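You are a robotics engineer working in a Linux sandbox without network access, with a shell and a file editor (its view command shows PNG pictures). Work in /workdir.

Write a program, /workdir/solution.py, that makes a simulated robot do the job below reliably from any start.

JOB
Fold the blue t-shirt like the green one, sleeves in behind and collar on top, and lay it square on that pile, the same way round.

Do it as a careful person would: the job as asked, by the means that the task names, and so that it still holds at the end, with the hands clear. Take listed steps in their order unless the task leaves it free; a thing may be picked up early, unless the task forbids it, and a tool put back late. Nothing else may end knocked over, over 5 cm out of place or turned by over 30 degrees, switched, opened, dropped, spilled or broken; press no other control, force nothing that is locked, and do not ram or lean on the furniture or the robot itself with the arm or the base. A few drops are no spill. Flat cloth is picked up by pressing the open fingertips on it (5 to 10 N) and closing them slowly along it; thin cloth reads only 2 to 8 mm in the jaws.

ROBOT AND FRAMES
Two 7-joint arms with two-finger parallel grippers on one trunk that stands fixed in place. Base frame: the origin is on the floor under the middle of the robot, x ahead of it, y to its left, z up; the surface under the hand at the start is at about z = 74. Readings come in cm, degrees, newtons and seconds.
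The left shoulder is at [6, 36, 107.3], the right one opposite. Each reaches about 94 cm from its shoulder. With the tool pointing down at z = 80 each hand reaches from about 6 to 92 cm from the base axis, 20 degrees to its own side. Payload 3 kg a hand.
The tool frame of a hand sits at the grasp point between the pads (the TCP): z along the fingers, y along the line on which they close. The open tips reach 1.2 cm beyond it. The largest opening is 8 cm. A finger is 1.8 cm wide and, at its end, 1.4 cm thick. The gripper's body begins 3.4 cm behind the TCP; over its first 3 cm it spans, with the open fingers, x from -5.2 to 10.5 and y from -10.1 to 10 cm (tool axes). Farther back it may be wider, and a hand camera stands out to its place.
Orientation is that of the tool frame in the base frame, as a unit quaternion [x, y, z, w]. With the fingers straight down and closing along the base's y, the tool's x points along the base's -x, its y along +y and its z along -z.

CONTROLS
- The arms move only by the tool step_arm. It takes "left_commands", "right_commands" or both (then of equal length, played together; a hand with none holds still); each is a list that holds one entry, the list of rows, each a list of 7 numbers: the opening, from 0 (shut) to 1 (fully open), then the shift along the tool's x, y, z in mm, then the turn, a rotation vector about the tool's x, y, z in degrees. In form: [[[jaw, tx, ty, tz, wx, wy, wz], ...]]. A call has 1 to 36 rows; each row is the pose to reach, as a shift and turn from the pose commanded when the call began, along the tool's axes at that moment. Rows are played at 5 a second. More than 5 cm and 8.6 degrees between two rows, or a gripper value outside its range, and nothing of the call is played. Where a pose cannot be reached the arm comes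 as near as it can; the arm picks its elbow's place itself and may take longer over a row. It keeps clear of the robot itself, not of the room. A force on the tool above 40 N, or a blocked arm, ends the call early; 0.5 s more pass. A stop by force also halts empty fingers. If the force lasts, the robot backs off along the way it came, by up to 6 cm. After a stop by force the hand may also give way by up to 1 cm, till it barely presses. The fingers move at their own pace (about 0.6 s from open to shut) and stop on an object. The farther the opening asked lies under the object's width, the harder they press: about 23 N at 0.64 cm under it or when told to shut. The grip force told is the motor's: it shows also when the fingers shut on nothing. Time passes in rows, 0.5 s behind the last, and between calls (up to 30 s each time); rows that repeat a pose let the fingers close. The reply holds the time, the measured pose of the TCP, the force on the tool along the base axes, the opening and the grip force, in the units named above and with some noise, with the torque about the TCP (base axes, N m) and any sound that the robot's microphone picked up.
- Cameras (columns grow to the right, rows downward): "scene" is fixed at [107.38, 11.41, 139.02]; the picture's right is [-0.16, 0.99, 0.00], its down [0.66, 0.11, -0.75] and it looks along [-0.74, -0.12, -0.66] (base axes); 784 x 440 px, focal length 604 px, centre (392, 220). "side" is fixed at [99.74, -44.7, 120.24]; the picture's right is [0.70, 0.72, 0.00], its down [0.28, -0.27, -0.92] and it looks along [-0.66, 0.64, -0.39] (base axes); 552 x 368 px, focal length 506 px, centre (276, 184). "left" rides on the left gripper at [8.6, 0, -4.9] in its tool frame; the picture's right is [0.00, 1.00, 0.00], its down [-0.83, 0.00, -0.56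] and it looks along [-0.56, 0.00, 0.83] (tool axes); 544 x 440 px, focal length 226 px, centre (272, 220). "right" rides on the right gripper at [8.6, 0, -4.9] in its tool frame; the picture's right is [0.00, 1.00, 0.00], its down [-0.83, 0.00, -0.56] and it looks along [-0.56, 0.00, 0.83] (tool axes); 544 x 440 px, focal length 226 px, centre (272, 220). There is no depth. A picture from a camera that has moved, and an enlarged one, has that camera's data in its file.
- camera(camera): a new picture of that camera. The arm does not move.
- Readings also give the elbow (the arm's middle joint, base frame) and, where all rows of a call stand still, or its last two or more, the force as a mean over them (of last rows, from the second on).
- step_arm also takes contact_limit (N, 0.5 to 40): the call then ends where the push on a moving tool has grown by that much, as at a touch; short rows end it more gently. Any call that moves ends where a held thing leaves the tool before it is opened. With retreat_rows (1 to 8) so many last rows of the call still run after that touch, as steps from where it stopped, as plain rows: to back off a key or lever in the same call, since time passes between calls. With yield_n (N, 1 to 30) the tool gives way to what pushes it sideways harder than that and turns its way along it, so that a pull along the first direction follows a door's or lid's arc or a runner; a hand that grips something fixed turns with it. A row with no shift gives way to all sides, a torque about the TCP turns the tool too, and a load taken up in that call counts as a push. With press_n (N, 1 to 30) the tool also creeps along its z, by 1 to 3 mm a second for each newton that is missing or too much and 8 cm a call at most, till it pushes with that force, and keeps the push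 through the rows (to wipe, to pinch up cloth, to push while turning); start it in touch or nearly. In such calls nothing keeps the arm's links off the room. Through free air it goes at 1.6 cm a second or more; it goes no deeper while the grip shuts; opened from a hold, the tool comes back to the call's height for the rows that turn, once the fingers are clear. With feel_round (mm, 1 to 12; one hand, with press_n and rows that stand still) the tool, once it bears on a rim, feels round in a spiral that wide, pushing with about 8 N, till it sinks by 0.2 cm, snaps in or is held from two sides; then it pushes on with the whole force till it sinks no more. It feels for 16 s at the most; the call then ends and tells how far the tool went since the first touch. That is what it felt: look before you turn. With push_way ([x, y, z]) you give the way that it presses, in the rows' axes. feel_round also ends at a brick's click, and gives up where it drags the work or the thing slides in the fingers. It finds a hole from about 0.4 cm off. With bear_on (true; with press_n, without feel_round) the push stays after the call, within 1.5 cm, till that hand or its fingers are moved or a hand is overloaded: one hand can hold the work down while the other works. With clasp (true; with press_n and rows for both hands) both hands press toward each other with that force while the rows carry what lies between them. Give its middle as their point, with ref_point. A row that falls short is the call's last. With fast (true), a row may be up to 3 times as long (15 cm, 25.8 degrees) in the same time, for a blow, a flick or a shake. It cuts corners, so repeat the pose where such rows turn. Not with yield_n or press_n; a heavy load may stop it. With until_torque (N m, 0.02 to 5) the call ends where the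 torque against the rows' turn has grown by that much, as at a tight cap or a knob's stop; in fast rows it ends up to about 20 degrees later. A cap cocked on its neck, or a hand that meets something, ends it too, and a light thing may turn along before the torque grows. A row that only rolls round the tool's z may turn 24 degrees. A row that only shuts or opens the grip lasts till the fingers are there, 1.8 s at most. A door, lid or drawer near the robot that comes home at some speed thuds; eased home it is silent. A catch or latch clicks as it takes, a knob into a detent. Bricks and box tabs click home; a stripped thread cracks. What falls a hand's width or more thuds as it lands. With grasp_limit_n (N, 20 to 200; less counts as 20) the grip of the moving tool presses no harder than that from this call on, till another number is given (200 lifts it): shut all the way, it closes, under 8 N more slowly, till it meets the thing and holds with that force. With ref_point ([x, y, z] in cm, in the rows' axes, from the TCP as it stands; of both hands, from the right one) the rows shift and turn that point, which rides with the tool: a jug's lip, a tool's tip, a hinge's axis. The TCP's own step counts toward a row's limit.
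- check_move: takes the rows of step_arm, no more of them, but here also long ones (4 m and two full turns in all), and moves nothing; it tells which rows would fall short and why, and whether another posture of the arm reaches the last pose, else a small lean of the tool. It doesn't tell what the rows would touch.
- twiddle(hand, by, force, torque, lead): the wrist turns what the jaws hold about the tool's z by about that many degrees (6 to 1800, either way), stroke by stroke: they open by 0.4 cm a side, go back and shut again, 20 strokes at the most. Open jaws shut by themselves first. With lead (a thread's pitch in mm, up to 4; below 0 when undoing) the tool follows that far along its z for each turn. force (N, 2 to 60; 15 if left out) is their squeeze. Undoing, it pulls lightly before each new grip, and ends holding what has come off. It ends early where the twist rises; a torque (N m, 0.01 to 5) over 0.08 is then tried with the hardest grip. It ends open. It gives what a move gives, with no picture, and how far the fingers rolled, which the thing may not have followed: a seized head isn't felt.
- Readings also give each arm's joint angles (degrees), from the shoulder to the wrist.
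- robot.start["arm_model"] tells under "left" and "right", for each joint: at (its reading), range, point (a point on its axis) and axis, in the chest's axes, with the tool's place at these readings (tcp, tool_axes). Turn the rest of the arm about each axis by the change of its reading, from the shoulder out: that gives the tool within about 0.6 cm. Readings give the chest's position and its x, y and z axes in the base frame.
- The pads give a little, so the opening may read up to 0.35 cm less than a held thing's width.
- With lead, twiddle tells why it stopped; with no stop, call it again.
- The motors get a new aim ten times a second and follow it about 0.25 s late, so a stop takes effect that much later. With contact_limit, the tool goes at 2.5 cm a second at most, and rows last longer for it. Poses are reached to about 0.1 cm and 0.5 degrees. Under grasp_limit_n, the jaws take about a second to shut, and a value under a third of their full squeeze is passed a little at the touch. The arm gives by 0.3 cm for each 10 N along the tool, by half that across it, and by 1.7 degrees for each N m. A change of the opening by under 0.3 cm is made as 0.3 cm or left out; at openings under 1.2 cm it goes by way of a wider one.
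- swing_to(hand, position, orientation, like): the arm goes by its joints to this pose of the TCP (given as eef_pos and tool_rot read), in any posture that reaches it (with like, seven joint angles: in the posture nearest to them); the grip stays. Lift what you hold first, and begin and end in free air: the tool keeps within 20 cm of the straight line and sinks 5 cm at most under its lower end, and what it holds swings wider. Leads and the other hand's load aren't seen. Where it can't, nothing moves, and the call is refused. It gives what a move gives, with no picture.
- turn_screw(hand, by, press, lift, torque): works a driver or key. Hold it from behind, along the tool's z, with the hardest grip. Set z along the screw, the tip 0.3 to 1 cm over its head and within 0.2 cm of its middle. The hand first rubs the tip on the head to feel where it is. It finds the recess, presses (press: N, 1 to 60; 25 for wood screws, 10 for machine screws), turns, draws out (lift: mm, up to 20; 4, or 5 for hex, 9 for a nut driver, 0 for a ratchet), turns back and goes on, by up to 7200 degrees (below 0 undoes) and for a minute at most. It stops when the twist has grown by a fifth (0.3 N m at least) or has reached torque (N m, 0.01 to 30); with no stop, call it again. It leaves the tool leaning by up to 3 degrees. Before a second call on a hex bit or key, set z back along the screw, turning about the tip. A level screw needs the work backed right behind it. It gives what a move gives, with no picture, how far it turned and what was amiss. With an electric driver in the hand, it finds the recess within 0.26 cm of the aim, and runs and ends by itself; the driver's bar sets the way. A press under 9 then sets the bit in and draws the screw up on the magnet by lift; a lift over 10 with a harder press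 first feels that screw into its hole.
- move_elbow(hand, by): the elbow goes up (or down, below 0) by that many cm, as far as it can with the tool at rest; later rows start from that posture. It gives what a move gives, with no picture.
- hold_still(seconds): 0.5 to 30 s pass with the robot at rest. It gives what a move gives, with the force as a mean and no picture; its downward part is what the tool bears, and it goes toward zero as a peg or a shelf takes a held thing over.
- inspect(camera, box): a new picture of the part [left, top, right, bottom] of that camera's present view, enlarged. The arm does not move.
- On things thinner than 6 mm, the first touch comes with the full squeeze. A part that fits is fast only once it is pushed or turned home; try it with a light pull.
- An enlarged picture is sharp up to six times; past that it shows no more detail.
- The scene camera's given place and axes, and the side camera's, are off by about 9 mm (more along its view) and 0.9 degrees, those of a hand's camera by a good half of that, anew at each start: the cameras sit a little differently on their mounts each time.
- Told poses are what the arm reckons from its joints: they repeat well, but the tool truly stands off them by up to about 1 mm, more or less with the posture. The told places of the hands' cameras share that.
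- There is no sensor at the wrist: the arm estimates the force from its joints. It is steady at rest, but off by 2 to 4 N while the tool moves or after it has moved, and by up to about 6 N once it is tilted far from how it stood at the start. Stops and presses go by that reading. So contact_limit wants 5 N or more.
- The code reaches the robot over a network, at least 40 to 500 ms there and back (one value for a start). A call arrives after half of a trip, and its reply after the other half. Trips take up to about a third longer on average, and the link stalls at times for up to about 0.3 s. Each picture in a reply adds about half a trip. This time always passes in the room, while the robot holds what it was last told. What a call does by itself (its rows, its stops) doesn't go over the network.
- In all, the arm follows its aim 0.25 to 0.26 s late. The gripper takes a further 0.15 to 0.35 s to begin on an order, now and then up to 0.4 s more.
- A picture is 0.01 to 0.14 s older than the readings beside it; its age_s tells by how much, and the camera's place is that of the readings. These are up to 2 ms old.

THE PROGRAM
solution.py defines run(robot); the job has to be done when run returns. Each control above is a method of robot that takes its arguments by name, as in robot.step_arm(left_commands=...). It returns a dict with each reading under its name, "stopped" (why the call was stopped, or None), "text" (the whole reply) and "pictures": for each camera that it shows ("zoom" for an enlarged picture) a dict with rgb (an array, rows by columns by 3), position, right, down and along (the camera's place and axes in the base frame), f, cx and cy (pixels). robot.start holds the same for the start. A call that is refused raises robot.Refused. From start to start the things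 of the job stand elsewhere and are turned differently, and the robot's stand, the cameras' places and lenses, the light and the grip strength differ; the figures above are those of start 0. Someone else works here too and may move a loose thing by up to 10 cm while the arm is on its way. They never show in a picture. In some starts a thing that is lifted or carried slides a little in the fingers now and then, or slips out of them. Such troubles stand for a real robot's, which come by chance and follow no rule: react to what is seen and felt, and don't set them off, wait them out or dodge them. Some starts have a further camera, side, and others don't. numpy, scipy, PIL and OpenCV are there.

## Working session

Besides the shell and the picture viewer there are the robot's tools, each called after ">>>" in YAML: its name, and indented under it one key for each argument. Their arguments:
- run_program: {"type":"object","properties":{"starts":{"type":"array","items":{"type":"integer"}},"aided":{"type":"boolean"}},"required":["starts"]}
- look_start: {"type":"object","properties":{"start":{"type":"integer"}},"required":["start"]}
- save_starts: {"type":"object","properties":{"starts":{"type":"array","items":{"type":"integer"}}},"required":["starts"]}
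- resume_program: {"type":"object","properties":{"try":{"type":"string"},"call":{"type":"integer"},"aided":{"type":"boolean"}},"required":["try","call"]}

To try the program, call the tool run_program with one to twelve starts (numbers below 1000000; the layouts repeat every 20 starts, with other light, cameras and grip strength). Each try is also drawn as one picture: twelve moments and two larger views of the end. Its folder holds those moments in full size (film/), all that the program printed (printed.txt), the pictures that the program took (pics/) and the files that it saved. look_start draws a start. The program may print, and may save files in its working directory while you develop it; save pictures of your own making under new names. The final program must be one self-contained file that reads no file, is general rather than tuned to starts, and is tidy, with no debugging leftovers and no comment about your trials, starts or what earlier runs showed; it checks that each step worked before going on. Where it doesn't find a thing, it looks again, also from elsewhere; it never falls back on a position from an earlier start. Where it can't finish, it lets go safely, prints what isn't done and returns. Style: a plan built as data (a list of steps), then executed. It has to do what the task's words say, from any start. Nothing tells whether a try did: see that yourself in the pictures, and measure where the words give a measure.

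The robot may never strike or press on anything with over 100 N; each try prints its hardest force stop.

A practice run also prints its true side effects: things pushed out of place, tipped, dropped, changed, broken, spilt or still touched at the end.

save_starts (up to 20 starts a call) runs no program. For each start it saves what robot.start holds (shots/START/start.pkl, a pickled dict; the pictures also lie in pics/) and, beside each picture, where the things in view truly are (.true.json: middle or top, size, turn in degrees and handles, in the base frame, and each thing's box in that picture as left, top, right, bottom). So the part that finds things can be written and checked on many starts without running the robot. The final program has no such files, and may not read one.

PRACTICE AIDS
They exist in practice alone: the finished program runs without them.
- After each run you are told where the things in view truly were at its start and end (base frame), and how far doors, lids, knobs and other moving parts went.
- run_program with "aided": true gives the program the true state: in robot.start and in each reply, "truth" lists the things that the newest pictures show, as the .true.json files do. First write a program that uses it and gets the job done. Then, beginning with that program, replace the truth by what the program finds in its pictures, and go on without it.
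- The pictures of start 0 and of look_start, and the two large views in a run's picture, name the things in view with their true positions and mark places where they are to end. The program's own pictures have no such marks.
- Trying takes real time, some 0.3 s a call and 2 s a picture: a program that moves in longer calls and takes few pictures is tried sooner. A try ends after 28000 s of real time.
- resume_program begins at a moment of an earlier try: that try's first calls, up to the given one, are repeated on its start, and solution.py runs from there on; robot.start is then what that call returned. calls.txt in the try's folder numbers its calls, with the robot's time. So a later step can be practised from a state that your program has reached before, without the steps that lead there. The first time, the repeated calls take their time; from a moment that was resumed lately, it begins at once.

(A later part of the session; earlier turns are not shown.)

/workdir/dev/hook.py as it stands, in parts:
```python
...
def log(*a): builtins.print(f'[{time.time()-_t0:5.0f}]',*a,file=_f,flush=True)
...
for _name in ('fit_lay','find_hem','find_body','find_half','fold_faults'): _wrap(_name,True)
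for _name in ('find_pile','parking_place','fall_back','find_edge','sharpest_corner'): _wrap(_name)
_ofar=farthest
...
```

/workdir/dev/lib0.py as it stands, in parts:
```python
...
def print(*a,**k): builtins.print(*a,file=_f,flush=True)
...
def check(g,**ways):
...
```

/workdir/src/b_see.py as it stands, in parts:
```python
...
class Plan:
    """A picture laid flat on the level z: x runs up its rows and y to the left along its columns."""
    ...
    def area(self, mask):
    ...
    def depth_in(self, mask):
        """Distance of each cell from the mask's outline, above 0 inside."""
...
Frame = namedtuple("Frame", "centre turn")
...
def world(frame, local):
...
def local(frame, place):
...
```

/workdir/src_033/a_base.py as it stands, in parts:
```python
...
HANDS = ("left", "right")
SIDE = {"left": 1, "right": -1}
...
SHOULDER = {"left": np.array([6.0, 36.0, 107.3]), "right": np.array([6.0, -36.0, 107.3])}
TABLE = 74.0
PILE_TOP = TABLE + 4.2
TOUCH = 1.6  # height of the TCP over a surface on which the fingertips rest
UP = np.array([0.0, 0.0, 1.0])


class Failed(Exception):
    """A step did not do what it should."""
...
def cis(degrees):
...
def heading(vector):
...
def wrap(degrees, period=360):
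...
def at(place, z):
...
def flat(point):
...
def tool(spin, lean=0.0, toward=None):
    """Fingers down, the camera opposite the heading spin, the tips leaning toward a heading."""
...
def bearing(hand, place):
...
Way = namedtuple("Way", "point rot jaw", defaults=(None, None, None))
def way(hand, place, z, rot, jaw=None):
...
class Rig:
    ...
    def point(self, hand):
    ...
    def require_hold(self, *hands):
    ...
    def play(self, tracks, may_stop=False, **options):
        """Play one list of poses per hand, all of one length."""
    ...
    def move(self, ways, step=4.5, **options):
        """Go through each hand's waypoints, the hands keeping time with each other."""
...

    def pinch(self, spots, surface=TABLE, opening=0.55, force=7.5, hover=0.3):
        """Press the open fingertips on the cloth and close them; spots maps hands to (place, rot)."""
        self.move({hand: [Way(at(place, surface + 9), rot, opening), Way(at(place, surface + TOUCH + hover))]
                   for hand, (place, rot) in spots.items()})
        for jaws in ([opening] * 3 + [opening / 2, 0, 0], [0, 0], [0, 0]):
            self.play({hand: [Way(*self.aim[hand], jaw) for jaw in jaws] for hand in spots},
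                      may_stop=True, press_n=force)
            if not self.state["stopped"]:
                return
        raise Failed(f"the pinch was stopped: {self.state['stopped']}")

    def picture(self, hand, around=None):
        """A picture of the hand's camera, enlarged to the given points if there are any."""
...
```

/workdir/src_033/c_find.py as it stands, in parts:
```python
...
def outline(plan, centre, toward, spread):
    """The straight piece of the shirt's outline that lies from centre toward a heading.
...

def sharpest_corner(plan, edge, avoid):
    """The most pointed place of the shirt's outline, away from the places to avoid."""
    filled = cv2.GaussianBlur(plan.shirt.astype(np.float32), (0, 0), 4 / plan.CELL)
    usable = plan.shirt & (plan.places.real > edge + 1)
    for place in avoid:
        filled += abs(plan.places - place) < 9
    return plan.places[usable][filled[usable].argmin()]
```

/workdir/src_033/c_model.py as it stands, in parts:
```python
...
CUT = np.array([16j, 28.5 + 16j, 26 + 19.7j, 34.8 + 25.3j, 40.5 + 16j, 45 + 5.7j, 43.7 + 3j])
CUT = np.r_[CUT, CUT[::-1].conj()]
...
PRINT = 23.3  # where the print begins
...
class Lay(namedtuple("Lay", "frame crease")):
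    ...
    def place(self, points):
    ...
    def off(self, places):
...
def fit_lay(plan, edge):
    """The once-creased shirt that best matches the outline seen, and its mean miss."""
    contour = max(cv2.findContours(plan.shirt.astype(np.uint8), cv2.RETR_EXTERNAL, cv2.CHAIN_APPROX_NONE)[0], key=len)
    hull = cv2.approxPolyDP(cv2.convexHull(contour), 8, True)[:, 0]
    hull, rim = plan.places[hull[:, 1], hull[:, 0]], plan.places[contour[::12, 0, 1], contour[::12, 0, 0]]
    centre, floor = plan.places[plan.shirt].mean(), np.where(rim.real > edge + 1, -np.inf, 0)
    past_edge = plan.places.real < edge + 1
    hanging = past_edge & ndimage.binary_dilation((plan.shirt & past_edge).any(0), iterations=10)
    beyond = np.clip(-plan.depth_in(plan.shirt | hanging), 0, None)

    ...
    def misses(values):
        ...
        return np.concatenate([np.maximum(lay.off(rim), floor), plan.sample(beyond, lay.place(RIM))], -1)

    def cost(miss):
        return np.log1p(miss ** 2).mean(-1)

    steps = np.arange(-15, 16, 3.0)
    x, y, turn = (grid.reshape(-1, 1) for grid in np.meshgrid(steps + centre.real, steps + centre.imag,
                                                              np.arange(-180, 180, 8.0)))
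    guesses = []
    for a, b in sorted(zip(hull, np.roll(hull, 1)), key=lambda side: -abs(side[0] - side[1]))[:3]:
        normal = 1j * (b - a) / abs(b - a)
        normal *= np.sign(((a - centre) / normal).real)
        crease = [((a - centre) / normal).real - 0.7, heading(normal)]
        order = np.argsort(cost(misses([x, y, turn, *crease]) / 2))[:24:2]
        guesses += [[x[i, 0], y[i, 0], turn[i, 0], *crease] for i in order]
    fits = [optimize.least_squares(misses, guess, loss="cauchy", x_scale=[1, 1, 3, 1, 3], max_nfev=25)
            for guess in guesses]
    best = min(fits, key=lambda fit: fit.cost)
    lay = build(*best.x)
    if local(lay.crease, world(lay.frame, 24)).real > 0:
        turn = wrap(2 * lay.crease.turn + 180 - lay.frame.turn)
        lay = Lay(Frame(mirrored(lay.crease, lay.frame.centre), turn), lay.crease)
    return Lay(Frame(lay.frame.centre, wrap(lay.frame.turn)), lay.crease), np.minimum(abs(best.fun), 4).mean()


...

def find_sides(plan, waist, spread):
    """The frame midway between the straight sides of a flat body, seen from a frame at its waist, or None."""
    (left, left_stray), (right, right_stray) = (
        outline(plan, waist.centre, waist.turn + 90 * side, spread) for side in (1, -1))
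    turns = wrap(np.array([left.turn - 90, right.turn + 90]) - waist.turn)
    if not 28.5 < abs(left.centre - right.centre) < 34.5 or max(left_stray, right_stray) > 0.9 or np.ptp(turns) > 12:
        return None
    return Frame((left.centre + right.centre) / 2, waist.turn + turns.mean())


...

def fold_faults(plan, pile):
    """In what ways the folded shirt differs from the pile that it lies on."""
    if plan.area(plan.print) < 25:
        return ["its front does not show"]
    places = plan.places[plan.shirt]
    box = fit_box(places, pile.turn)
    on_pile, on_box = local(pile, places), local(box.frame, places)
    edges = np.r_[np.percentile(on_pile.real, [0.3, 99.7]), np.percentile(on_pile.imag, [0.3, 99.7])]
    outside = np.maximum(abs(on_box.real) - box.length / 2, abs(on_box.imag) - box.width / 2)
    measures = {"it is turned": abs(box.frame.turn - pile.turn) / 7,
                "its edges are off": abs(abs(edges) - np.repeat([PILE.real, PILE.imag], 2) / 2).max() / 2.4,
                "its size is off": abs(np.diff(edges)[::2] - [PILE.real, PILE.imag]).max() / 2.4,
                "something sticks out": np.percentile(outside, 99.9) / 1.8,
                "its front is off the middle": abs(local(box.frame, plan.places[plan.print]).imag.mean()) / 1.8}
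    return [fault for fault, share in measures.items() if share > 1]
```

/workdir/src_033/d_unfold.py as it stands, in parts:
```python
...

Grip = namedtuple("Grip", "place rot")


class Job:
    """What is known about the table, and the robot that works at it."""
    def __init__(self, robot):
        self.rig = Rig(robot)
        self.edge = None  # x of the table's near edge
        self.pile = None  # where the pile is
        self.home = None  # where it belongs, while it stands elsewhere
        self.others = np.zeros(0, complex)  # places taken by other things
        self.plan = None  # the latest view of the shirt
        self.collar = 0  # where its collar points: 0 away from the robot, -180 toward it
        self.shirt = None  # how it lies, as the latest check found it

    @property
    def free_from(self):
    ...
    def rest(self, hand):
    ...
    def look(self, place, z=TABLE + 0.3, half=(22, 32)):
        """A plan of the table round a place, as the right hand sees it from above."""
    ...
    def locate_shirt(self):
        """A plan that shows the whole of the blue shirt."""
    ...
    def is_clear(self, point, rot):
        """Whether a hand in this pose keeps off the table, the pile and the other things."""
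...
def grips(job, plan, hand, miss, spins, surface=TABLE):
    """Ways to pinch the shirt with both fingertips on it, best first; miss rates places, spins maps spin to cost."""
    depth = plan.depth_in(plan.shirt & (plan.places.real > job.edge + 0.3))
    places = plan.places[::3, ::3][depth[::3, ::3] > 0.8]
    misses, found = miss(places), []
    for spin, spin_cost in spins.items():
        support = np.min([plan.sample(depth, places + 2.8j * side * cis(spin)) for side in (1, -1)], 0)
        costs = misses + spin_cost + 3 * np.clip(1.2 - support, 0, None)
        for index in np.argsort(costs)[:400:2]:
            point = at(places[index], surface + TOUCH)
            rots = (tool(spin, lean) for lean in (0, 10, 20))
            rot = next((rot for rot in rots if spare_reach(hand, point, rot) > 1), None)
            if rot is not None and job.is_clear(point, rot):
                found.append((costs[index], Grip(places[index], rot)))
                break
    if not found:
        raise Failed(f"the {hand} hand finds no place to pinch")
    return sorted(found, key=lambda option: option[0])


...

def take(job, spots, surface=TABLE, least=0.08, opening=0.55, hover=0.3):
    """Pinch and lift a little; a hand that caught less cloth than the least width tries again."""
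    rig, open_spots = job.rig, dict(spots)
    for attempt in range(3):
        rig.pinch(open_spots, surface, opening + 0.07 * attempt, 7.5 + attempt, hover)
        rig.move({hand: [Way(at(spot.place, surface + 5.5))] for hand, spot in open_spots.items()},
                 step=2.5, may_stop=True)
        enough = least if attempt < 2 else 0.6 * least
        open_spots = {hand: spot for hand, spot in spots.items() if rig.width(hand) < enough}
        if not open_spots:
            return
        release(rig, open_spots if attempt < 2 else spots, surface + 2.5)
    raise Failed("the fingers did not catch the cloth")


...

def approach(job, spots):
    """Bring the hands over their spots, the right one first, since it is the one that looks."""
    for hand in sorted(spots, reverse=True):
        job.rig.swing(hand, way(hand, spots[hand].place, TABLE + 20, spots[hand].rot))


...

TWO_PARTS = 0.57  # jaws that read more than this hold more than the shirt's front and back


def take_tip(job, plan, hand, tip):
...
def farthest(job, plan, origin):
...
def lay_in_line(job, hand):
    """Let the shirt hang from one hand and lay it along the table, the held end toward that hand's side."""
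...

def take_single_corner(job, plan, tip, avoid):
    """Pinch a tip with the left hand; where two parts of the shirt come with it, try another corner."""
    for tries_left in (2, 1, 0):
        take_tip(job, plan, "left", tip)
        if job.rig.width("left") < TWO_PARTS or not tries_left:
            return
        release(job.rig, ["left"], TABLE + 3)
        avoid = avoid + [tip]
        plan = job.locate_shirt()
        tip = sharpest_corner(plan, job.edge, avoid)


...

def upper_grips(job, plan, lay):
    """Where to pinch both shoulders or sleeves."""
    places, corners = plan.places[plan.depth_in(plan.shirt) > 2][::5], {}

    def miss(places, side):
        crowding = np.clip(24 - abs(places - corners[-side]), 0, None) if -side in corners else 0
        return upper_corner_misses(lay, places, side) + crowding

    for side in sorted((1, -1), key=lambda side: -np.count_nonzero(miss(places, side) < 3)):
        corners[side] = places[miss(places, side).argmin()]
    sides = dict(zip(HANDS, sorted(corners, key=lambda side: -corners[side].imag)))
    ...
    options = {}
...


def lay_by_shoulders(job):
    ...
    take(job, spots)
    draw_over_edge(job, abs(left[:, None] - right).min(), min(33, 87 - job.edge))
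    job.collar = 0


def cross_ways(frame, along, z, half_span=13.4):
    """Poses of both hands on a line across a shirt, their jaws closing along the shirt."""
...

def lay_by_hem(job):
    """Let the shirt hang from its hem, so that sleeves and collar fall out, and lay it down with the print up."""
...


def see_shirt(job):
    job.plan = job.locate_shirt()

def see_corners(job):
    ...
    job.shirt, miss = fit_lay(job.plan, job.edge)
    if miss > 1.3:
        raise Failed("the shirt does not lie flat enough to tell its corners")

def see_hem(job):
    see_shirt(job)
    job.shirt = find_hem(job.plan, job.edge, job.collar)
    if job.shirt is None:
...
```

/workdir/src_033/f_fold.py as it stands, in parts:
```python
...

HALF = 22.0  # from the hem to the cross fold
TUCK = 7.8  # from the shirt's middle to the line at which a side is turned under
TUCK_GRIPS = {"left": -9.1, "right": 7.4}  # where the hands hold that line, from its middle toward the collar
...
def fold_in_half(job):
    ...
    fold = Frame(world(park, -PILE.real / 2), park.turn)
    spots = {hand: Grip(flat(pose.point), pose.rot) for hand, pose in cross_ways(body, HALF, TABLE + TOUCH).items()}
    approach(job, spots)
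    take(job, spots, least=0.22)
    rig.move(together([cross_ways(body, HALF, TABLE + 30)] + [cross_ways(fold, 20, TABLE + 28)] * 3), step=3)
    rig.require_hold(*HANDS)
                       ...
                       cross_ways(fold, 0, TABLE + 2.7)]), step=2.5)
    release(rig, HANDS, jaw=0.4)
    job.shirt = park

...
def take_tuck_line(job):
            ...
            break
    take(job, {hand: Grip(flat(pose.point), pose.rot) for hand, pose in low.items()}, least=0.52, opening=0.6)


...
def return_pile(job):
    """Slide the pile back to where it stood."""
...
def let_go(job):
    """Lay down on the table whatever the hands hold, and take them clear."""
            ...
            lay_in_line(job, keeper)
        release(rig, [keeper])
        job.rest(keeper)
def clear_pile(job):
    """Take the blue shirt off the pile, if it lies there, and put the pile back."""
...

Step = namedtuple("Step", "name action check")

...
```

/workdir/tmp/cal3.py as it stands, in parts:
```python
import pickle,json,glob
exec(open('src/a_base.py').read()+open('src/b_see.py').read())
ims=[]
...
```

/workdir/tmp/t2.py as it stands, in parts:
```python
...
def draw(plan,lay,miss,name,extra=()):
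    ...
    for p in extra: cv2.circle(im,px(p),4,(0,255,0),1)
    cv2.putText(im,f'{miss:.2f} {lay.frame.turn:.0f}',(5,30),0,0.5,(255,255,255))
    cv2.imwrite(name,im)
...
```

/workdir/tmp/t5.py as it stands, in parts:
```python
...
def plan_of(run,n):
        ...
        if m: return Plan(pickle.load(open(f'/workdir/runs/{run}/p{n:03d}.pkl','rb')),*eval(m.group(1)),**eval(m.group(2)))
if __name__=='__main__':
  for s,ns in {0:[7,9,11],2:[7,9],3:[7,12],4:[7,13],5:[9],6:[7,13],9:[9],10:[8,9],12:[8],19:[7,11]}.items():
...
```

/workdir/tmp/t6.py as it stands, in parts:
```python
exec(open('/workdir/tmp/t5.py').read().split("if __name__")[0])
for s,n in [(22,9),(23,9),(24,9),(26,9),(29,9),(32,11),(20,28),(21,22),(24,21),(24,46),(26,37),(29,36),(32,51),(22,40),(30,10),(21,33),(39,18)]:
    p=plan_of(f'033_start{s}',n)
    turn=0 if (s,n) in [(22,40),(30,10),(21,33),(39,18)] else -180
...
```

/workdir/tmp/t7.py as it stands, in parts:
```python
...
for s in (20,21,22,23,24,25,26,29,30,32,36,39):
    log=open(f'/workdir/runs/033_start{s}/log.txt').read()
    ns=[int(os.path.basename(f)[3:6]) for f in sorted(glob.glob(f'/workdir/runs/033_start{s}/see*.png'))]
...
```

```bash
cd /workdir; python - <<'E'
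def sub(f,a,b):
    s=open(f).read(); assert s.count(a)==1,(f,a,s.count(a)); open(f,'w').write(s.replace(a,b))
f='src/c_model.py'
sub(f,'''    """The once-creased shirt that best matches the outline seen, and its mean miss."""''','''    """The shirt, creased once along its far side, that best matches the outline seen, and its mean miss."""''')
sub(f,'''    guesses = []
    for a, b in sorted(zip(hull, np.roll(hull, 1)), key=lambda side: -abs(side[0] - side[1]))[:3]:
        normal = 1j * (b - a) / abs(b - a)
        normal *= np.sign(((a - centre) / normal).real)
        crease = [((a - centre) / normal).real - 0.7, heading(normal)]
        order = np.argsort(cost(misses([x, y, turn, *crease]) / 2))[:24:2]
        guesses += [[x[i, 0], y[i, 0], turn[i, 0], *crease] for i in order]
    fits = [optimize.least_squares(misses, guess, loss="cauchy", x_scale=[1, 1, 3, 1, 3], max_nfev=25)
            for guess in guesses]
''','''    sides = hull - np.roll(hull, 1)
    normals = 1j * sides * np.sign(((hull - centre) / (1j * sides)).real)
    far = normals.real.argmax()
    toward = heading(normals[far])
    crease = [((hull[far] - centre) / cis(toward)).real - 1.5, toward]
    fits = [optimize.least_squares(misses, [x[i, 0], y[i, 0], turn[i, 0], *crease],
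                                   loss="cauchy", x_scale=[1, 1, 3, 1, 3], max_nfev=25)
            for i in np.argsort(cost(misses([x, y, turn, *crease]) / 2))[:72:3]]
''')
E
cat > tmp/t8.py <<'E'
exec(open('/workdir/tmp/t5.py').read().split("if __name__")[0])
import time,os
def px(plan,p): q=(plan.corner-p)/plan.CELL; return (int(q.imag),int(q.real))
os.makedirs('/workdir/tmp/fit',exist_ok=True)
for s in (20,21,22,23,24,25,26,29,30,32,36,39):
    n=None
    for l in open(f'/workdir/runs/033_start{s}/log.txt'):
        m=re.search(r'PLAN (\d+)',l)
        if m: n=int(m.group(1))
        if 'SEE fit_lay' in l:
            p=plan_of(f'033_start{s}',n); t=time.time(); lay,miss=fit_lay(p,55.8 if s==30 else 50.8)
            print(s,n,l.split('fit_lay')[1].strip(),'->',np.round(lay.frame.centre,1),round(lay.frame.turn),round(lay.crease.turn),round(miss,2),round(time.time()-t,1))
            im=np.ascontiguousarray(p.rgb[:,:,::-1]); pts=np.concatenate([np.linspace(a,b,30) for a,b in zip(CUT,np.roll(CUT,-1))])
            for m,q in zip(pts,lay.place(pts)): cv2.circle(im,px(p,q),0,(0,0,255) if local(lay.crease,world(lay.frame,m)).real>0 else (0,255,255),-1)
            cv2.putText(im,f'{miss:.2f}',(3,32),0,0.5,(0,0,0)); cv2.imwrite(f'/workdir/tmp/fit/{s}_{n}.png',im)
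E
python tmp/t8.py
```

```text
20 7 ((((82.2+3.5j) 171.6) ((57.5+9.8j) 144.9)) 0.75) -> (93.9-14.2j) 140 2 0.82 0.7
20 8 ((((82.2+3.6j) 171.7) ((57.5+9.8j) 144.9)) 0.74) -> (93.8-14.3j) 140 3 0.82 0.7
20 17 ((((41.7+5.2j) -12.3) ((62.8+1.7j) 174.1)) 1.38) -> (79.8+25.5j) -81 8 1.38 0.6
20 25 ((((98.6-16.3j) 139.9) ((85.9+0.5j) 4.2)) 0.6) -> (98.6-16.3j) 140 4 0.6 0.7
20 38 ((((102.9-14.9j) 146.4) ((85-2.4j) -0.44)) 0.83) -> (103.2-14.1j) 148 0 0.84 0.6
20 40 ((((78.5+26.3j) -109.9) ((69.6+1.6j) 160.0)) 1.54) -> (97.5+18.9j) -103 -14 1.76 0.7
20 46 ((((58.3-3.5j) 5.2) ((85.2-1.2j) 3.1)) 0.76) -> (58.2-3.5j) 5 3 0.76 0.6
21 19 ((((97.3+19.2j) -137.9) ((86+2.9j) 0.52)) 0.69) -> (97.3+19.3j) -138 1 0.69 0.6
21 30 ((((97.8-8.9j) 147.3) ((85.2+4.3j) 8.9)) 1.05) -> (97.8-8.8j) 147 9 1.05 0.7
22 6 ((((99.9+16.1j) -140.8) ((87-0.7j) -3.2)) 0.71) -> (99.8+16.6j) -141 -3 0.71 0.7
22 16 ((((54.3+6.6j) -11.1) ((85.2+1.4j) -4.3)) 0.58) -> (54.3+6.6j) -11 -4 0.43 0.9
22 28 ((((103.6+18j) -126.7) ((91.2-1.1j) 0.19)) 1.15) -> (100.2-20.3j) 114 -11 1.07 0.9
22 30 ((((58.6+0.3j) -0.22) ((82.8-1.8j) -12.8)) 1.16) -> (73.2-25.7j) 75 -20 1.12 0.9
22 37 ((((98+17j) -136.8) ((86-0.5j) 0.53)) 0.56) -> (98.1+16.8j) -137 0 0.56 0.9
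23 6 ((((99.5+19.1j) -128.0) ((90.6-0.6j) 5.9)) 0.58) -> (99.7+18.9j) -128 6 0.59 0.9
23 31 ((((98.3-15.3j) 137.7) ((89.5+1.9j) 1.42)) 0.55) -> (98.3-15.3j) 138 1 0.55 1.0
23 40 ((((103-17j) 132.2) ((91.3+0.6j) 2.41)) 0.49) -> (103-17.1j) 132 3 0.49 0.9
23 42 ((((74.9-13j) 88.0) ((71.4+14j) 110.2)) 0.97) -> (102.3-8.4j) 150 -4 1.12 0.8
23 51 ((((102.9-15.5j) 141.3) ((91+0.7j) 5.0)) 0.59) -> (102.9-15.4j) 142 5 0.59 1.1
24 6 ((((99+20.8j) -139.8) ((85+4.3j) 1.89)) 0.77) -> (99.1+20.6j) -140 2 0.77 0.9
24 18 ((((94.5+22.5j) -134.5) ((84.5+5j) 3.2)) 0.38) -> (94.5+22.5j) -135 3 0.38 1.0
24 28 ((((96.2-15.9j) 110.5) ((88.7+8.4j) 15.9)) 1.15) -> (96.1-16j) 111 16 1.14 1.0
24 29 ((((95.5-16.2j) 109.0) ((88.3+8.3j) 15.7)) 1.17) -> (95.8-16j) 110 17 1.14 1.0
24 43 ((((98.5-9j) 140.6) ((85.6+7j) 4.3)) 0.6) -> (98.5-9j) 141 4 0.6 1.0
25 6 ((((98.7+34.8j) -135.6) ((86.7+16.6j) 0.82)) 0.62) -> (98.6+34.7j) -136 1 0.62 0.8
26 6 ((((95.5-14j) 141.9) ((83.8+2j) 1.61)) 0.41) -> (95.5-13.9j) 142 2 0.41 0.7
26 15 ((((99.8+22.2j) -108.9) ((91.8-3.4j) -14.3)) 1.31) -> (99.2+22.9j) -108 -18 1.31 0.8
26 20 ((((73.8-14.1j) 45.7) ((91.1-0.7j) 0.67)) 1.51) -> (73.8-14.2j) 45 20 1.32 0.7
26 26 ((((83.7+18j) -64.7) ((94.4-6j) 1.73)) 1.59) -> (101.5+17.2j) -111 -11 1.46 0.9
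26 32 ((((101.5-16.8j) 125.5) ((89.5+5.9j) 18.4)) 1.01) -> (101.2-17j) 125 18 1.02 0.9
29 6 ((((54.9-6.2j) 3.9) ((87.4-4.3j) 1.15)) 0.21) -> (54.9-6.2j) 4 1 0.21 0.5
29 16 ((((87.1-28.6j) 88.7) ((87.7-4.9j) -1.35)) 1.2) -> (87.7-28.2j) 89 -1 1.17 0.5
29 17 ((((87.1-28.4j) 88.2) ((88-5j) -2.25)) 1.19) -> (87.4-28.5j) 89 -1 1.18 0.5
29 27 ((((84.6+21.7j) -87.6) ((86-1.8j) 3.7)) 0.63) -> (84.6+21.7j) -88 3 0.63 0.4
29 28 ((((84.7+21.6j) -88.2) ((86.1-1.8j) 3.6)) 0.64) -> (85+21.6j) -89 4 0.64 0.4
29 33 ((((101.4-16.8j) 143.5) ((87.8-1j) 4.8)) 0.35) -> (101.4-16.8j) 144 5 0.35 0.7
29 43 ((((99.8+14.2j) -130.8) ((87.2-4j) 7.1)) 0.75) -> (100+13.9j) -131 0 0.71 0.7
30 7 ((((109.6-7.9j) 151.8) ((90.8+4.1j) 2.69)) 0.86) -> (109.6-7.9j) 152 3 0.86 0.7
30 20 ((((100.8+21.8j) -105.6) ((94.1-2.1j) -15.5)) 1.68) -> (100.6+21.4j) -105 -15 1.63 0.8
30 30 ((((107.2-11j) 142.0) ((93.5+5.4j) 6.1)) 0.68) -> (107.3-10.9j) 142 7 0.68 0.9
30 44 ((((108.6-9.3j) 147.7) ((91.1+2.9j) 0.73)) 0.99) -> (108.6-9.4j) 148 1 0.99 0.7
30 46 ((((63+11.7j) -14.6) ((92.7+5.5j) -9.8)) 1.07) -> (63+11.8j) -16 -11 1.06 0.7
30 52 ((((105.4+19.7j) -132.1) ((91+3j) -3.5)) 0.93) -> (104+21.6j) -124 1 0.78 0.8
32 8 ((((94.2-11.9j) 139.5) ((83.2+5.5j) 2.75)) 0.6) -> (94.3-11.6j) 140 3 0.6 0.8
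32 18 ((((39.2+5.1j) 6.8) ((63+16.4j) 117.4)) 0.67) -> (53.2+7.1j) -8 4 1.0 0.8
32 20 ((((76.8-15.4j) 101.4) ((70.8+11.4j) 120.9)) 1.08) -> (98.3-22.1j) 125 -6 1.21 0.6
32 48 ((((95+21.1j) -133.4) ((85.3+3.4j) 5.0)) 0.33) -> (95+21.2j) -133 5 0.33 0.8
36 9 ((((101.4-27.5j) 125.7) ((90.5-9.5j) -3.7)) 1.18) -> (100.5-28j) 124 -4 1.17 0.8
36 11 ((((85.2-8.6j) -163.5) ((61-18j) -141.2)) 0.83) -> (103.9-4.6j) -167 12 1.1 0.8
36 16 ((((99.4-24.9j) 136.3) ((86.9-7.9j) -2.9)) 0.41) -> (99.4-24.8j) 136 -3 0.41 0.9
39 6 ((((97.7+15.9j) -141.0) ((82.3+0.1j) 2.0)) 0.89) -> (97.8+15.7j) -141 1 0.89 0.7
39 15 ((((102.6-15j) 149.1) ((85.2-2.1j) 0.81)) 0.57) -> (102.6-15j) 149 1 0.57 0.6
```

```bash
cd /workdir; python - <<'E'
def sub(f,a,b):
    s=open(f).read(); assert s.count(a)==1,(f,a,s.count(a)); open(f,'w').write(s.replace(a,b))
# ---- base
f='src/a_base.py'
sub(f,'''TOUCH = 1.6  # height of the TCP over a surface on which the fingertips rest
''','''TOUCH = 1.6  # height of the TCP over a surface on which the fingertips rest
PINCH_REACH = 84.0  # how far from its shoulder a hand can pinch at the table
''')
sub(f,'''    def pinch(self, spots, surface=TABLE, opening=0.55, force=7.5, hover=0.3):
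        """Press the open fingertips on the cloth and close them; spots maps hands to (place, rot)."""
        self.move({hand: [Way(at(place, surface + 9), rot, opening), Way(at(place, surface + TOUCH + hover))]
                   for hand, (place, rot) in spots.items()})
        for jaws in ([opening] * 3 + [opening / 2, 0, 0], [0, 0], [0, 0]):
            self.play({hand: [Way(*self.aim[hand], jaw) for jaw in jaws] for hand in spots},
                      may_stop=True, press_n=force)
''','''    def pinch(self, hands, opening, force):
        """Press the open fingertips on the cloth just beneath them and close them along it."""
        for jaws in ([opening] * 3 + [opening / 2, 0, 0], [0, 0], [0, 0]):
            self.play({hand: [Way(*self.aim[hand], jaw) for jaw in jaws] for hand in hands},
                      may_stop=True, press_n=force)
''')
# ---- find
f='src/c_find.py'
sub(f,'''def sharpest_corner(plan, edge, avoid):
    """The most pointed place of the shirt's outline, away from the places to avoid."""
    filled = cv2.GaussianBlur(plan.shirt.astype(np.float32), (0, 0), 4 / plan.CELL)
    usable = plan.shirt & (plan.places.real > edge + 1)
    for place in avoid:
        filled += abs(plan.places - place) < 9
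    return plan.places[usable][filled[usable].argmin()]
''','''def sharpest_corner(plan, edge, avoid):
    """The most pointed place of the shirt's outline, if possible within the left hand's reach and not one to avoid."""
    cost = cv2.GaussianBlur(plan.shirt.astype(np.float32), (0, 0), 4 / plan.CELL)
    cost += 2 * (plan.places.real < edge + 3) + (abs(plan.places - flat(SHOULDER["left"])) > PINCH_REACH + 3)
    for place in avoid:
        cost += abs(plan.places - place) < 10
    return plan.places[plan.shirt][cost[plan.shirt].argmin()]
''')
# ---- model
f='src/c_model.py'
s=open(f).read()
a=s.index('def find_sides'); b=s.index('def fold_faults')
s=s[:a]+'''def find_sides(plan, waist, spread, slack):
    """The frame midway between the straight sides of a flat body, seen from a frame at its waist, or None."""
    (left, left_stray), (right, right_stray) = (
        outline(plan, waist.centre, waist.turn + 90 * side, spread) for side in (1, -1))
    turns = wrap(np.array([left.turn - 90, right.turn + 90]) - waist.turn)
    width = abs(left.centre - right.centre)
    if max(abs(width - 31.5) / 3, max(left_stray, right_stray) / 0.9, np.ptp(turns) / 13) > slack:
        return None
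    return Frame((left.centre + right.centre) / 2, waist.turn + turns.mean())


def find_hem(plan, edge):
    """The frame at the middle of the hem of a spread shirt whose collar points away from the robot, or None."""
    places = plan.places[plan.shirt & (plan.places.real > edge)]
    if plan.area(plan.shirt) < 900:
        return None
    for depth in (13, 10, 16):
        middle = find_sides(plan, Frame(places[abs(places.real - places.real.min() - depth) < 1].mean(), 0), 5, 1.5)
        if middle is not None:
            hem, stray = outline(plan, middle.centre, middle.turn + 180, 10)
            if abs(wrap(hem.turn - middle.turn - 180)) < 20 and stray < 1:
                return Frame(hem.centre, middle.turn)
    return None


def find_body(plan, edge, turn):
    """The frame at the middle of the hem of a flat shirt that shows its print, told by the print's tip, or None."""
    if plan.area(plan.print) < 25:
        return None
    spots = plan.places[plan.print]
    middle = Frame(spots.mean(), turn)
    for _ in range(2):
        tip = np.percentile(local(middle, spots).real, 0.5)
        spread = 7.0 if turn else np.clip((world(middle, tip).real - edge - 1) / 2, 2.5, 7)
        middle = find_sides(plan, Frame(world(middle, tip + 1.5 - spread), middle.turn), spread, 1.0)
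        if middle is None:
            return None
    spots = local(middle, spots)
    tip, top = np.percentile(spots.real, [0.5, 99.5])
    if abs(spots.imag.mean()) > 2.2 or spots.real.mean() < (tip + top) / 2:
        return None
    return Frame(world(middle, tip - PRINT), middle.turn)


def find_half(plan, turn):
    """The frame at the middle of the cross fold of a shirt that is folded in half, or None."""
    if plan.area(plan.print) < 25:
        return None
    fold, stray = outline(plan, plan.places[plan.print].mean(), turn + 180, 12)
    frame = Frame(fold.centre, turn + wrap(fold.turn - 180 - turn))
    length = np.percentile(local(frame, plan.places[plan.shirt]).real, 99.9)
    if stray > 1.0 or abs(frame.turn - turn) > 20 or not 20 < length < 24.7:
        return None
    return frame


'''+s[b:]
open(f,'w').write(s)
sub(f,'''    measures = {"it is turned"''','''    bare = plan.masks["green"] & (plan.depth_in(plan.shirt) < -3)
    measures = {"the green one lies bare": plan.area(bare) / 12,
                "it is turned"''')
sub(f,'''.imag.mean()) / 1.8}''','''.imag.mean()) / 2.0}''')

# ---- unfold
f='src/d_unfold.py'
sub(f,'''Grip = namedtuple("Grip", "place rot")
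''','''Grip = namedtuple("Grip", "place rot least", defaults=(0.08,))  # least: the width of enough cloth in the jaws
''')
sub(f,'''        self.shirt = None  # how it lies, as the latest check found it
''','''        self.shirt = None  # how it lies, as the latest check found it
        self.dropped = []  # where the hands last let go of it
''')
sub(f,'''    depth = plan.depth_in(plan.shirt & (plan.places.real > job.edge + 0.3))
    places = plan.places[::3, ::3][depth[::3, ::3] > 0.8]
''','''    depth = plan.depth_in(plan.shirt & (plan.places.real > job.edge + 1.2))
    places = plan.places[::3, ::3][depth[::3, ::3] > 0.8]
    places = places[(places.real > job.edge + 3) & (abs(places - flat(SHOULDER[hand])) < PINCH_REACH)]
''')
s=open(f).read()
a=s.index('def take(job'); b=s.index('def approach')
s=s[:a]+'''def take(job, spots, surface=TABLE, opening=0.55, force=7.5, hover=0.3):
    """Pinch and lift a little; a hand that caught too little cloth tries again, wider and firmer."""
    rig, open_spots = job.rig, dict(spots)
    rig.move({hand: [Way(at(spot.place, surface + 9), spot.rot, opening)] for hand, spot in spots.items()})
    for share in (1, 1, 0.6):
        rig.move({hand: [Way(at(spot.place, surface + TOUCH + hover))] for hand, spot in open_spots.items()})
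        rig.pinch(open_spots, opening, force)
        rig.move({hand: [Way(at(spot.place, surface + 5))] for hand, spot in open_spots.items()},
                 step=2.5, may_stop=True)
        open_spots = {hand: spot for hand, spot in spots.items() if rig.width(hand) < share * spot.least}
        if not open_spots:
            return
        opening, force = opening + 0.07, min(force + 1, 9.5)
        rig.move({hand: [Way(at(spot.place, surface + 3)), Way(jaw=opening), Way(at(spot.place, surface + 5))]
                  for hand, spot in open_spots.items()}, step=3)
    release(job, spots, surface + 3)
    raise Failed("the fingers did not catch the cloth")


def release(job, hands, z=None, jaw=0.5):
    """Let go, at the height z if one is given, and lift the hands off."""
    rig, ways = job.rig, {}
    job.dropped = [flat(rig.point(hand)) for hand in hands]
    for hand, place in zip(hands, job.dropped):
        height = z or rig.point(hand)[2]
        ways[hand] = [Way(at(place, height)), Way(jaw=jaw), way(hand, place, height + 10, rig.aim[hand][1])]
    rig.move(ways, step=3)


'''+s[b:]
a=s.index('def take_single_corner'); b=s.index('def upper_grips')
s=s[:a]+'''def take_single_corner(job, plan, tip):
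    """Pinch a tip with the left hand; where two parts of the shirt come with it, try another corner."""
    avoid = job.dropped
    for tries_left in (2, 1, 0):
        take_tip(job, plan, "left", tip)
        if job.rig.width("left") < TWO_PARTS or not tries_left:
            return
        release(job, ["left"], TABLE + 3)
        avoid = avoid + [tip]
        plan = job.locate_shirt()
        tip = sharpest_corner(plan, job.edge, avoid)


def carry_stretched(job, span, path, across=False, step=4.5):
    """Move both hands, span apart, along a path; across turns their jaws across the line between them."""
    ways = {hand: [] for hand in HANDS}
    for depth, height, lean in path:
        for hand in HANDS:
            place = complex(job.edge + depth, job.middle + SIDE[hand] * span / 2)
            rot = tool(-90 * SIDE[hand], lean, 0) if across else tool(bearing(hand, place), lean)
            ways[hand].append(way(hand, place, TABLE + height, rot))
    job.rig.move(ways, step)
    job.rig.require_hold(*HANDS)


def draw_over_edge(job, span, path, across=False):
    """Lower the stretched shirt in front of the table and draw it up over the edge: its near face comes to lie up."""
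    carry_stretched(job, span, [(10, 46, 30)], across)
    carry_stretched(job, span, [(-5, 42, 25), (-7, 9, 10)] + path, across)


def set_down(job):
    rig = job.rig
    low = all(job.is_clear(rig.point(hand) - 3.5 * UP, rig.aim[hand][1]) for hand in HANDS)
    release(job, HANDS, TABLE + 3.5 if low else None, 0.6)


def lay_toward_robot(job, span):
    """Touch the stretched shirt down at the back of the table and lay it forward: its far face comes to lie up."""
    back = min(36, 89 - job.edge)
    carry_stretched(job, span, [(14, 47, 30), (back, 47, 45), (back, 47, 45)], True, 3.5)
    carry_stretched(job, span, [(back - 3, 42, 45), (back - 22, 22, 20), (back - 39, 4, 0)], True, 3)
    release(job, HANDS, jaw=0.6)


def draw_out(job):
    """Lay the shirt in a line by one end after the other until its ends are opposite corners; lay it out by these."""
    rig, plan = job.rig, job.plan
    if plan.area(plan.shirt & (abs(plan.places - flat(SHOULDER["left"])) < PINCH_REACH)) < 60:
        take_tip(job, plan, "right", plan.places[plan.shirt].mean())
        let_go(job)
        plan = job.locate_shirt()
    take_tip(job, plan, "left", sharpest_corner(plan, job.edge, job.dropped))
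    for _ in range(10):
        lay_in_line(job, "left")
        held = flat(rig.point("left"))
        plan = job.look(held - 36j, half=(22, 32))
        tip = farthest(job, plan, held)
        if abs(tip - held) > DIAGONAL:
            take_tip(job, plan, "right", tip)
            draw_over_edge(job, abs(flat(rig.point("right")) - held), [(31, 7, 10)])
            set_down(job)
            return
        release(job, ["left"])
        take_single_corner(job, plan, tip)
    raise Failed("the shirt stays tangled")


'''+s[b:]
a=s.index('def lay_by_hem'); b=s.index('def see_shirt')
s=s[:a]+'''def shows_print(job):
    """Whether the print shows on the part of the held shirt that lies on the table."""
    plans = (Plan(job.rig.picture(hand), complex(job.edge + 14, job.middle), TABLE, (16, 18)) for hand in HANDS)
    return any(plan.area(plan.print) > 6 for plan in plans)


def lay_by_hem(job):
    """Let the shirt hang from its hem, so that sleeves and collar fall out, and lay it down with the print up."""
    plan, hem, spots = job.plan, job.shirt, {}
    for hand, pose in cross_ways(hem, 3.4, TABLE, 14).items():
        spin = hem.turn - 90 * SIDE[hand]
        spots[hand] = grips(job, plan, hand, lambda places, goal=flat(pose.point): abs(places - goal),
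                            {spin + turn * SIDE[hand]: turn / 25 for turn in range(0, 81, 20)})[0][1]
    span = abs(spots["left"].place - spots["right"].place)
    approach(job, spots)
    take(job, spots)
    if np.count_nonzero(local(hem, plan.places[plan.print]).real < 27) < 8:
        depth = min(35, 87 - job.edge)
        draw_over_edge(job, span, [(depth - 9, 8, 10), (depth - 7, 17, 10)], across=True)
        if shows_print(job):
            carry_stretched(job, span, [(depth, 7, 10)], across=True)
            set_down(job)
            job.collar = -180
            return
    lay_toward_robot(job, span)
    job.collar = 0


'''+s[b:]
open(f,'w').write(s)
sub(f,'''TWO_PARTS = 0.57  # jaws that read more than this hold more than the shirt's front and back
''','''TWO_PARTS = 0.57  # jaws that read more than this hold more than the shirt's front and back
DIAGONAL = 42.7  # only a corner lies this far from the hand that holds the opposite one
''')
sub(f,'''    draw_over_edge(job, abs(left[:, None] - right).min(), min(33, 87 - job.edge))
    job.collar = 0
''','''    draw_over_edge(job, abs(left[:, None] - right).min(), [(min(33, 87 - job.edge), 7, 10)])
    set_down(job)
''')
sub(f,'''    if miss > 1.3:
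''','''    if miss > 1.12 or 25 < abs(job.shirt.frame.turn) < 118:
''')
sub(f,'find_hem(job.plan, job.edge, job.collar)','find_hem(job.plan, job.edge)')

# ---- fold
f='src/f_fold.py'
sub(f,'HALF = 22.0 ','HALF = 21.7 ')
sub(f,'TUCK = 7.8 ','TUCK = 8.4 ')
sub(f,'''    spots = {hand: Grip(flat(pose.point), pose.rot) for hand, pose in cross_ways(body, HALF, TABLE + TOUCH).items()}
    approach(job, spots)
    take(job, spots, least=0.22)
''','''    spots = {hand: Grip(flat(pose.point), pose.rot, 0.22)
             for hand, pose in cross_ways(body, HALF, TABLE + TOUCH).items()}
    approach(job, spots)
    take(job, spots)
''')
sub(f,'''    release(rig, HANDS, jaw=0.4)
    job.shirt = park''','''    release(job, HANDS, jaw=0.4)
    job.shirt = park''')
sub(f,'''    take(job, {hand: Grip(flat(pose.point), pose.rot) for hand, pose in low.items()}, least=0.52, opening=0.6)
''','''    least = {"left": 0.25, "right": 0.52}  # next to the cross fold, the upper layers carry the lower ones
    take(job, {hand: Grip(flat(pose.point), pose.rot, least[hand]) for hand, pose in low.items()},
         opening=0.66, force=8.8)
''')
sub(f,'''    release(rig, HANDS, jaw=0.4)
    rig.move({"left"''','''    release(job, HANDS, jaw=0.4)
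    rig.move({"left"''')
sub(f,'release(rig, [keeper])','release(job, [keeper])')
s=open(f).read()
a=s.index('Step = namedtuple')
s=s[:a]+'''# Each step is checked in a picture. After a failure the work goes on with the first of the
# step's retreats that can still begin; each is used once before the shirt is drawn out anew.
Step = namedtuple("Step", "name action check retreats")

STEPS = [
    Step("look over the table", survey, see_shirt, [survey]),
    Step("draw the shirt out by two opposite corners", draw_out, see_corners, [draw_out]),
    Step("lay it out by its shoulders", lay_by_shoulders, see_hem, [lay_by_shoulders, draw_out]),
    Step("lay it out by its hem with the print up", lay_by_hem, see_body, [lay_by_shoulders, draw_out]),
    Step("fold it in half", fold_in_half, see_half, [fold_in_half, lay_by_shoulders, draw_out]),
    Step("bring the pile within reach of both hands", fetch_pile, see_both, [fetch_pile, draw_out]),
    Step("lay the shirt on the pile with the sleeves behind", lay_on_pile, see_neat, [lay_on_pile, draw_out]),
    Step("put the pile back", return_pile, see_home, [return_pile]),
]
ACTIONS = [step.action for step in STEPS]
SETBACKS = 16
LAST_RESTART = 2200  # seconds on the robot's clock


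def retreat(job, failed, used):
    """The index of the step to go on with after a failure, or None."""
    for action in failed.retreats:
        index = ACTIONS.index(action)
        if action is draw_out and job.rig.state["clock"] < LAST_RESTART:
            used.clear()
            clear_pile(job)
            see_shirt(job)
            return index
        if action is not draw_out and action not in used:
            with suppress(Failed):
                if action not in (survey, return_pile):
                    STEPS[index - 1].check(job)
                used.add(action)
                return index
    return None


def run(robot):
    job, index, used, setbacks = Job(robot), 0, set(), 0
    while index is not None and index < len(STEPS):
        step = STEPS[index]
        try:
            step.action(job)
            step.check(job)
            index += 1
        except Failed as failure:
            setbacks, index = setbacks + 1, None
            with suppress(Failed):
                let_go(job)
                if setbacks <= SETBACKS:
                    index = retreat(job, step, used)
            if index is None:
                print(f"Not done: {step.name} ({failure}).")
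                with suppress(Failed):
                    return_pile(job)
    with suppress(Failed):
        job.rest("right")
'''
open(f,'w').write(s)
f='dev/hook.py'
sub(f,"'fall_back'","'retreat','shows_print'")
E
cat > tmp/t9.py <<'E'
exec(open('/workdir/tmp/t5.py').read().split("if __name__")[0])
for s in (20,21,22,23,24,25,26,29,30,32,36,39):
    n=None; e=55.8 if s==30 else 50.8
    for l in open(f'/workdir/runs/033_start{s}/log.txt'):
        m=re.search(r'PLAN (\d+)',l)
        if m: n=int(m.group(1))
        if 'SEE find_hem' in l:
            p=plan_of(f'033_start{s}',n); h=find_hem(p,e)
            print(s,n,l.split('SEE')[1].strip(),'->',h and (np.round(h.centre,1).item(),round(h.turn)), h and np.count_nonzero(local(h, p.places[p.print]).real < 27))
        if 'SEE find_body' in l:
            p=plan_of(f'033_start{s}',n); r=[find_body(p,e,t) for t in (0,-180)]
            print(s,n,l.split('SEE')[1].strip(),'->',[h and (np.round(h.centre,1).item(),round(h.turn)) for h in r])
        if 'SEE fit_lay' in l:
            p=plan_of(f'033_start{s}',n); h=find_hem(p,e)
            if h: print('   diag',s,n,'hem!',h)
E
python tmp/t9.py
```

```text
20 26 find_hem ((53.1-2.8j) 5.6) -> ((53.1-2.8j), 5) 0
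20 27 find_body ((92.3+0.9j) -180.0) -> [None, ((92.7+0.9j), -180)]
20 29 find_body None -> [None, None]
20 39 find_hem None -> None None
   diag 20 46 hem! Frame(centre=np.complex128(57.95157540443556-3.3576840195586195j), turn=np.float64(4.761079258322837))
20 47 find_hem ((61.2-1.8j) 4.1) -> ((61.2-1.8j), 4) 0
21 20 find_hem ((55.2+3.3j) 0.78) -> ((55.2+3.4j), 0) 0
21 21 find_body ((93.1+3.1j) -179.4) -> [None, ((93.3+3.1j), -179)]
21 23 find_body None -> [None, None]
21 31 find_hem ((56.1+4.7j) 0.0) -> ((56.1+4.7j), 0) 90
21 32 find_body ((38.3+3.5j) 0.95) -> [((38.1+3.5j), 1), None]
22 7 find_hem ((53.3+4.1j) -7.5) -> ((53.3+4.1j), -8) 0
22 8 find_body ((93.5+0.2j) -180.0) -> [None, ((93.7+0.1j), -180)]
22 10 find_body None -> [None, None]
   diag 22 16 hem! Frame(centre=np.complex128(53.91053624648781+6.684011674549485j), turn=np.float64(-11.399315326240185))
22 17 find_hem ((54.6+5.7j) -7.9) -> ((54.6+5.7j), -8) 271
22 18 find_body None -> [None, None]
22 19 find_hem ((90.5+0.5j) -180.0) -> None None
22 20 find_body None -> [None, None]
22 29 find_hem None -> None None
22 38 find_hem ((54.1+3.1j) -6.1) -> ((54.1+3.1j), -6) 110
22 39 find_body ((38.9+0.9j) -1.75) -> [((38.7+0.9j), -2), None]
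23 7 find_hem ((56.6+2.5j) -7.4) -> ((56.7+2.5j), -7) 0
23 8 find_body ((94.5-0.1j) -180.0) -> [None, ((94.7-0.1j), -180)]
23 10 find_body None -> [None, None]
23 32 find_hem ((58.6-0.6j) 3.7) -> ((58.6-0.6j), 4) 0
23 33 find_body None -> [None, None]
23 34 find_hem ((90.9-0.1j) -180.6) -> None None
23 35 find_body None -> [None, None]
23 41 find_hem None -> ((60.2+3.3j), -9) 0
   diag 23 42 hem! Frame(centre=np.complex128(60.18592022177402+3.3277243199091617j), turn=np.float64(-9.09063448867947))
23 52 find_hem ((58.8+0.6j) 0.26) -> ((58.8+0.6j), 0) 0
24 7 find_hem ((53.6+5j) -1.78) -> ((53.6+5j), -2) 0
24 8 find_body ((93.5+5.2j) -180.0) -> [None, ((93.7+5.2j), -180)]
24 10 find_body None -> [None, None]
24 19 find_hem ((54.8+6.3j) -3.3) -> ((54.8+6.2j), -3) 0
24 20 find_body ((93.3+6j) -179.5) -> [None, ((93.5+6j), -179)]
24 22 find_body None -> [None, None]
24 44 find_hem ((53.7+5.5j) 2.77) -> ((53.7+5.5j), 3) 0
24 45 find_body ((92.9+5.6j) -180.0) -> [None, ((93.1+5.6j), -180)]
24 47 find_body None -> [None, None]
25 7 find_hem ((56.6+17j) 5.9) -> ((56.6+17j), 6) 12
25 8 find_body None -> [None, None]
25 9 find_hem ((90.9+17.7j) -175.8) -> None None
26 7 find_hem ((54.3+1.6j) 0.0) -> ((54.3+1.6j), 0) 0
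26 8 find_body ((92.5+0.4j) -180.8) -> [None, ((92.7+0.5j), -181)]
26 10 find_body None -> [None, None]
26 33 find_hem ((51.9-0.1j) 2.62) -> ((51.9-0.1j), 3) 0
26 34 find_body None -> [None, None]
26 35 find_hem ((88.8+1.5j) -181.8) -> None None
26 36 find_body ((95.7+1.6j) -182.2) -> [None, ((95.9+1.6j), -182)]
26 38 find_body None -> [None, None]
   diag 29 6 hem! Frame(centre=np.complex128(54.6241671995267-6.214883201236047j), turn=np.float64(4.117928417710317))
29 7 find_hem ((52.4-3.5j) 1.14) -> ((52.5-3.3j), 1) 0
29 8 find_body ((93.7-2.6j) -180.0) -> [None, ((93.9-2.6j), -180)]
29 10 find_body None -> [None, None]
29 34 find_hem ((54.4-2.5j) 4.7) -> ((54.4-2.4j), 5) 0
29 35 find_body ((92.5-2.2j) -180.0) -> [None, ((92.7-2.3j), -180)]
29 37 find_body None -> [None, None]
29 44 find_hem ((58.1-7.6j) 8.9) -> ((58-7.6j), 9) 0
29 45 find_body None -> [None, None]
29 46 find_hem ((90.1-2.9j) -179.4) -> None None
29 47 find_body None -> [None, None]
30 8 find_hem ((56.2+1.9j) 8.6) -> ((56.2+2j), 9) 346
30 9 find_body ((39.1+5.4j) 1.64) -> [((38.9+5.4j), 2), None]
30 31 find_hem ((59.4+8.3j) -8.0) -> ((59.4+8.3j), -8) 190
30 32 find_body ((39+2.4j) 3.7) -> [((38.8+2.3j), 4), None]
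30 45 find_hem None -> ((62.8+12.2j), -15) 0
   diag 30 46 hem! Frame(centre=np.complex128(62.71022126605+12.221966718998395j), turn=np.float64(-15.188524549536567))
32 9 find_hem ((55.1+3.4j) -1.15) -> ((55.1+3.5j), -1) 0
32 10 find_body ((93.5+3.4j) -180.0) -> [None, ((93.7+3.4j), -180)]
32 12 find_body None -> [None, None]
32 19 find_hem None -> None None
32 49 find_hem ((54.6+4.8j) -5.6) -> ((54.6+4.8j), -6) 0
32 50 find_body ((93.5+3.4j) -180.0) -> [None, ((93.7+3.4j), -180)]
36 10 find_hem None -> None None
36 17 find_hem ((51.8-10.8j) 7.0) -> ((51.8-10.7j), 6) 0
36 18 find_body None -> [None, None]
36 19 find_hem ((90.4-8.2j) -182.3) -> None None
36 20 find_body None -> [None, None]
39 7 find_hem ((55.8-1.6j) 4.7) -> ((55.8-1.6j), 5) 0
39 8 find_body None -> [None, None]
39 9 find_hem ((87.8-0.3j) -180.0) -> None None
39 10 find_body None -> [None, None]
39 16 find_hem ((53.5-1.3j) 4.5) -> ((53.5-1.3j), 4) 101
39 17 find_body ((37.7-0.1j) 0.0) -> [((37.6-0.1j), 0), None]
```

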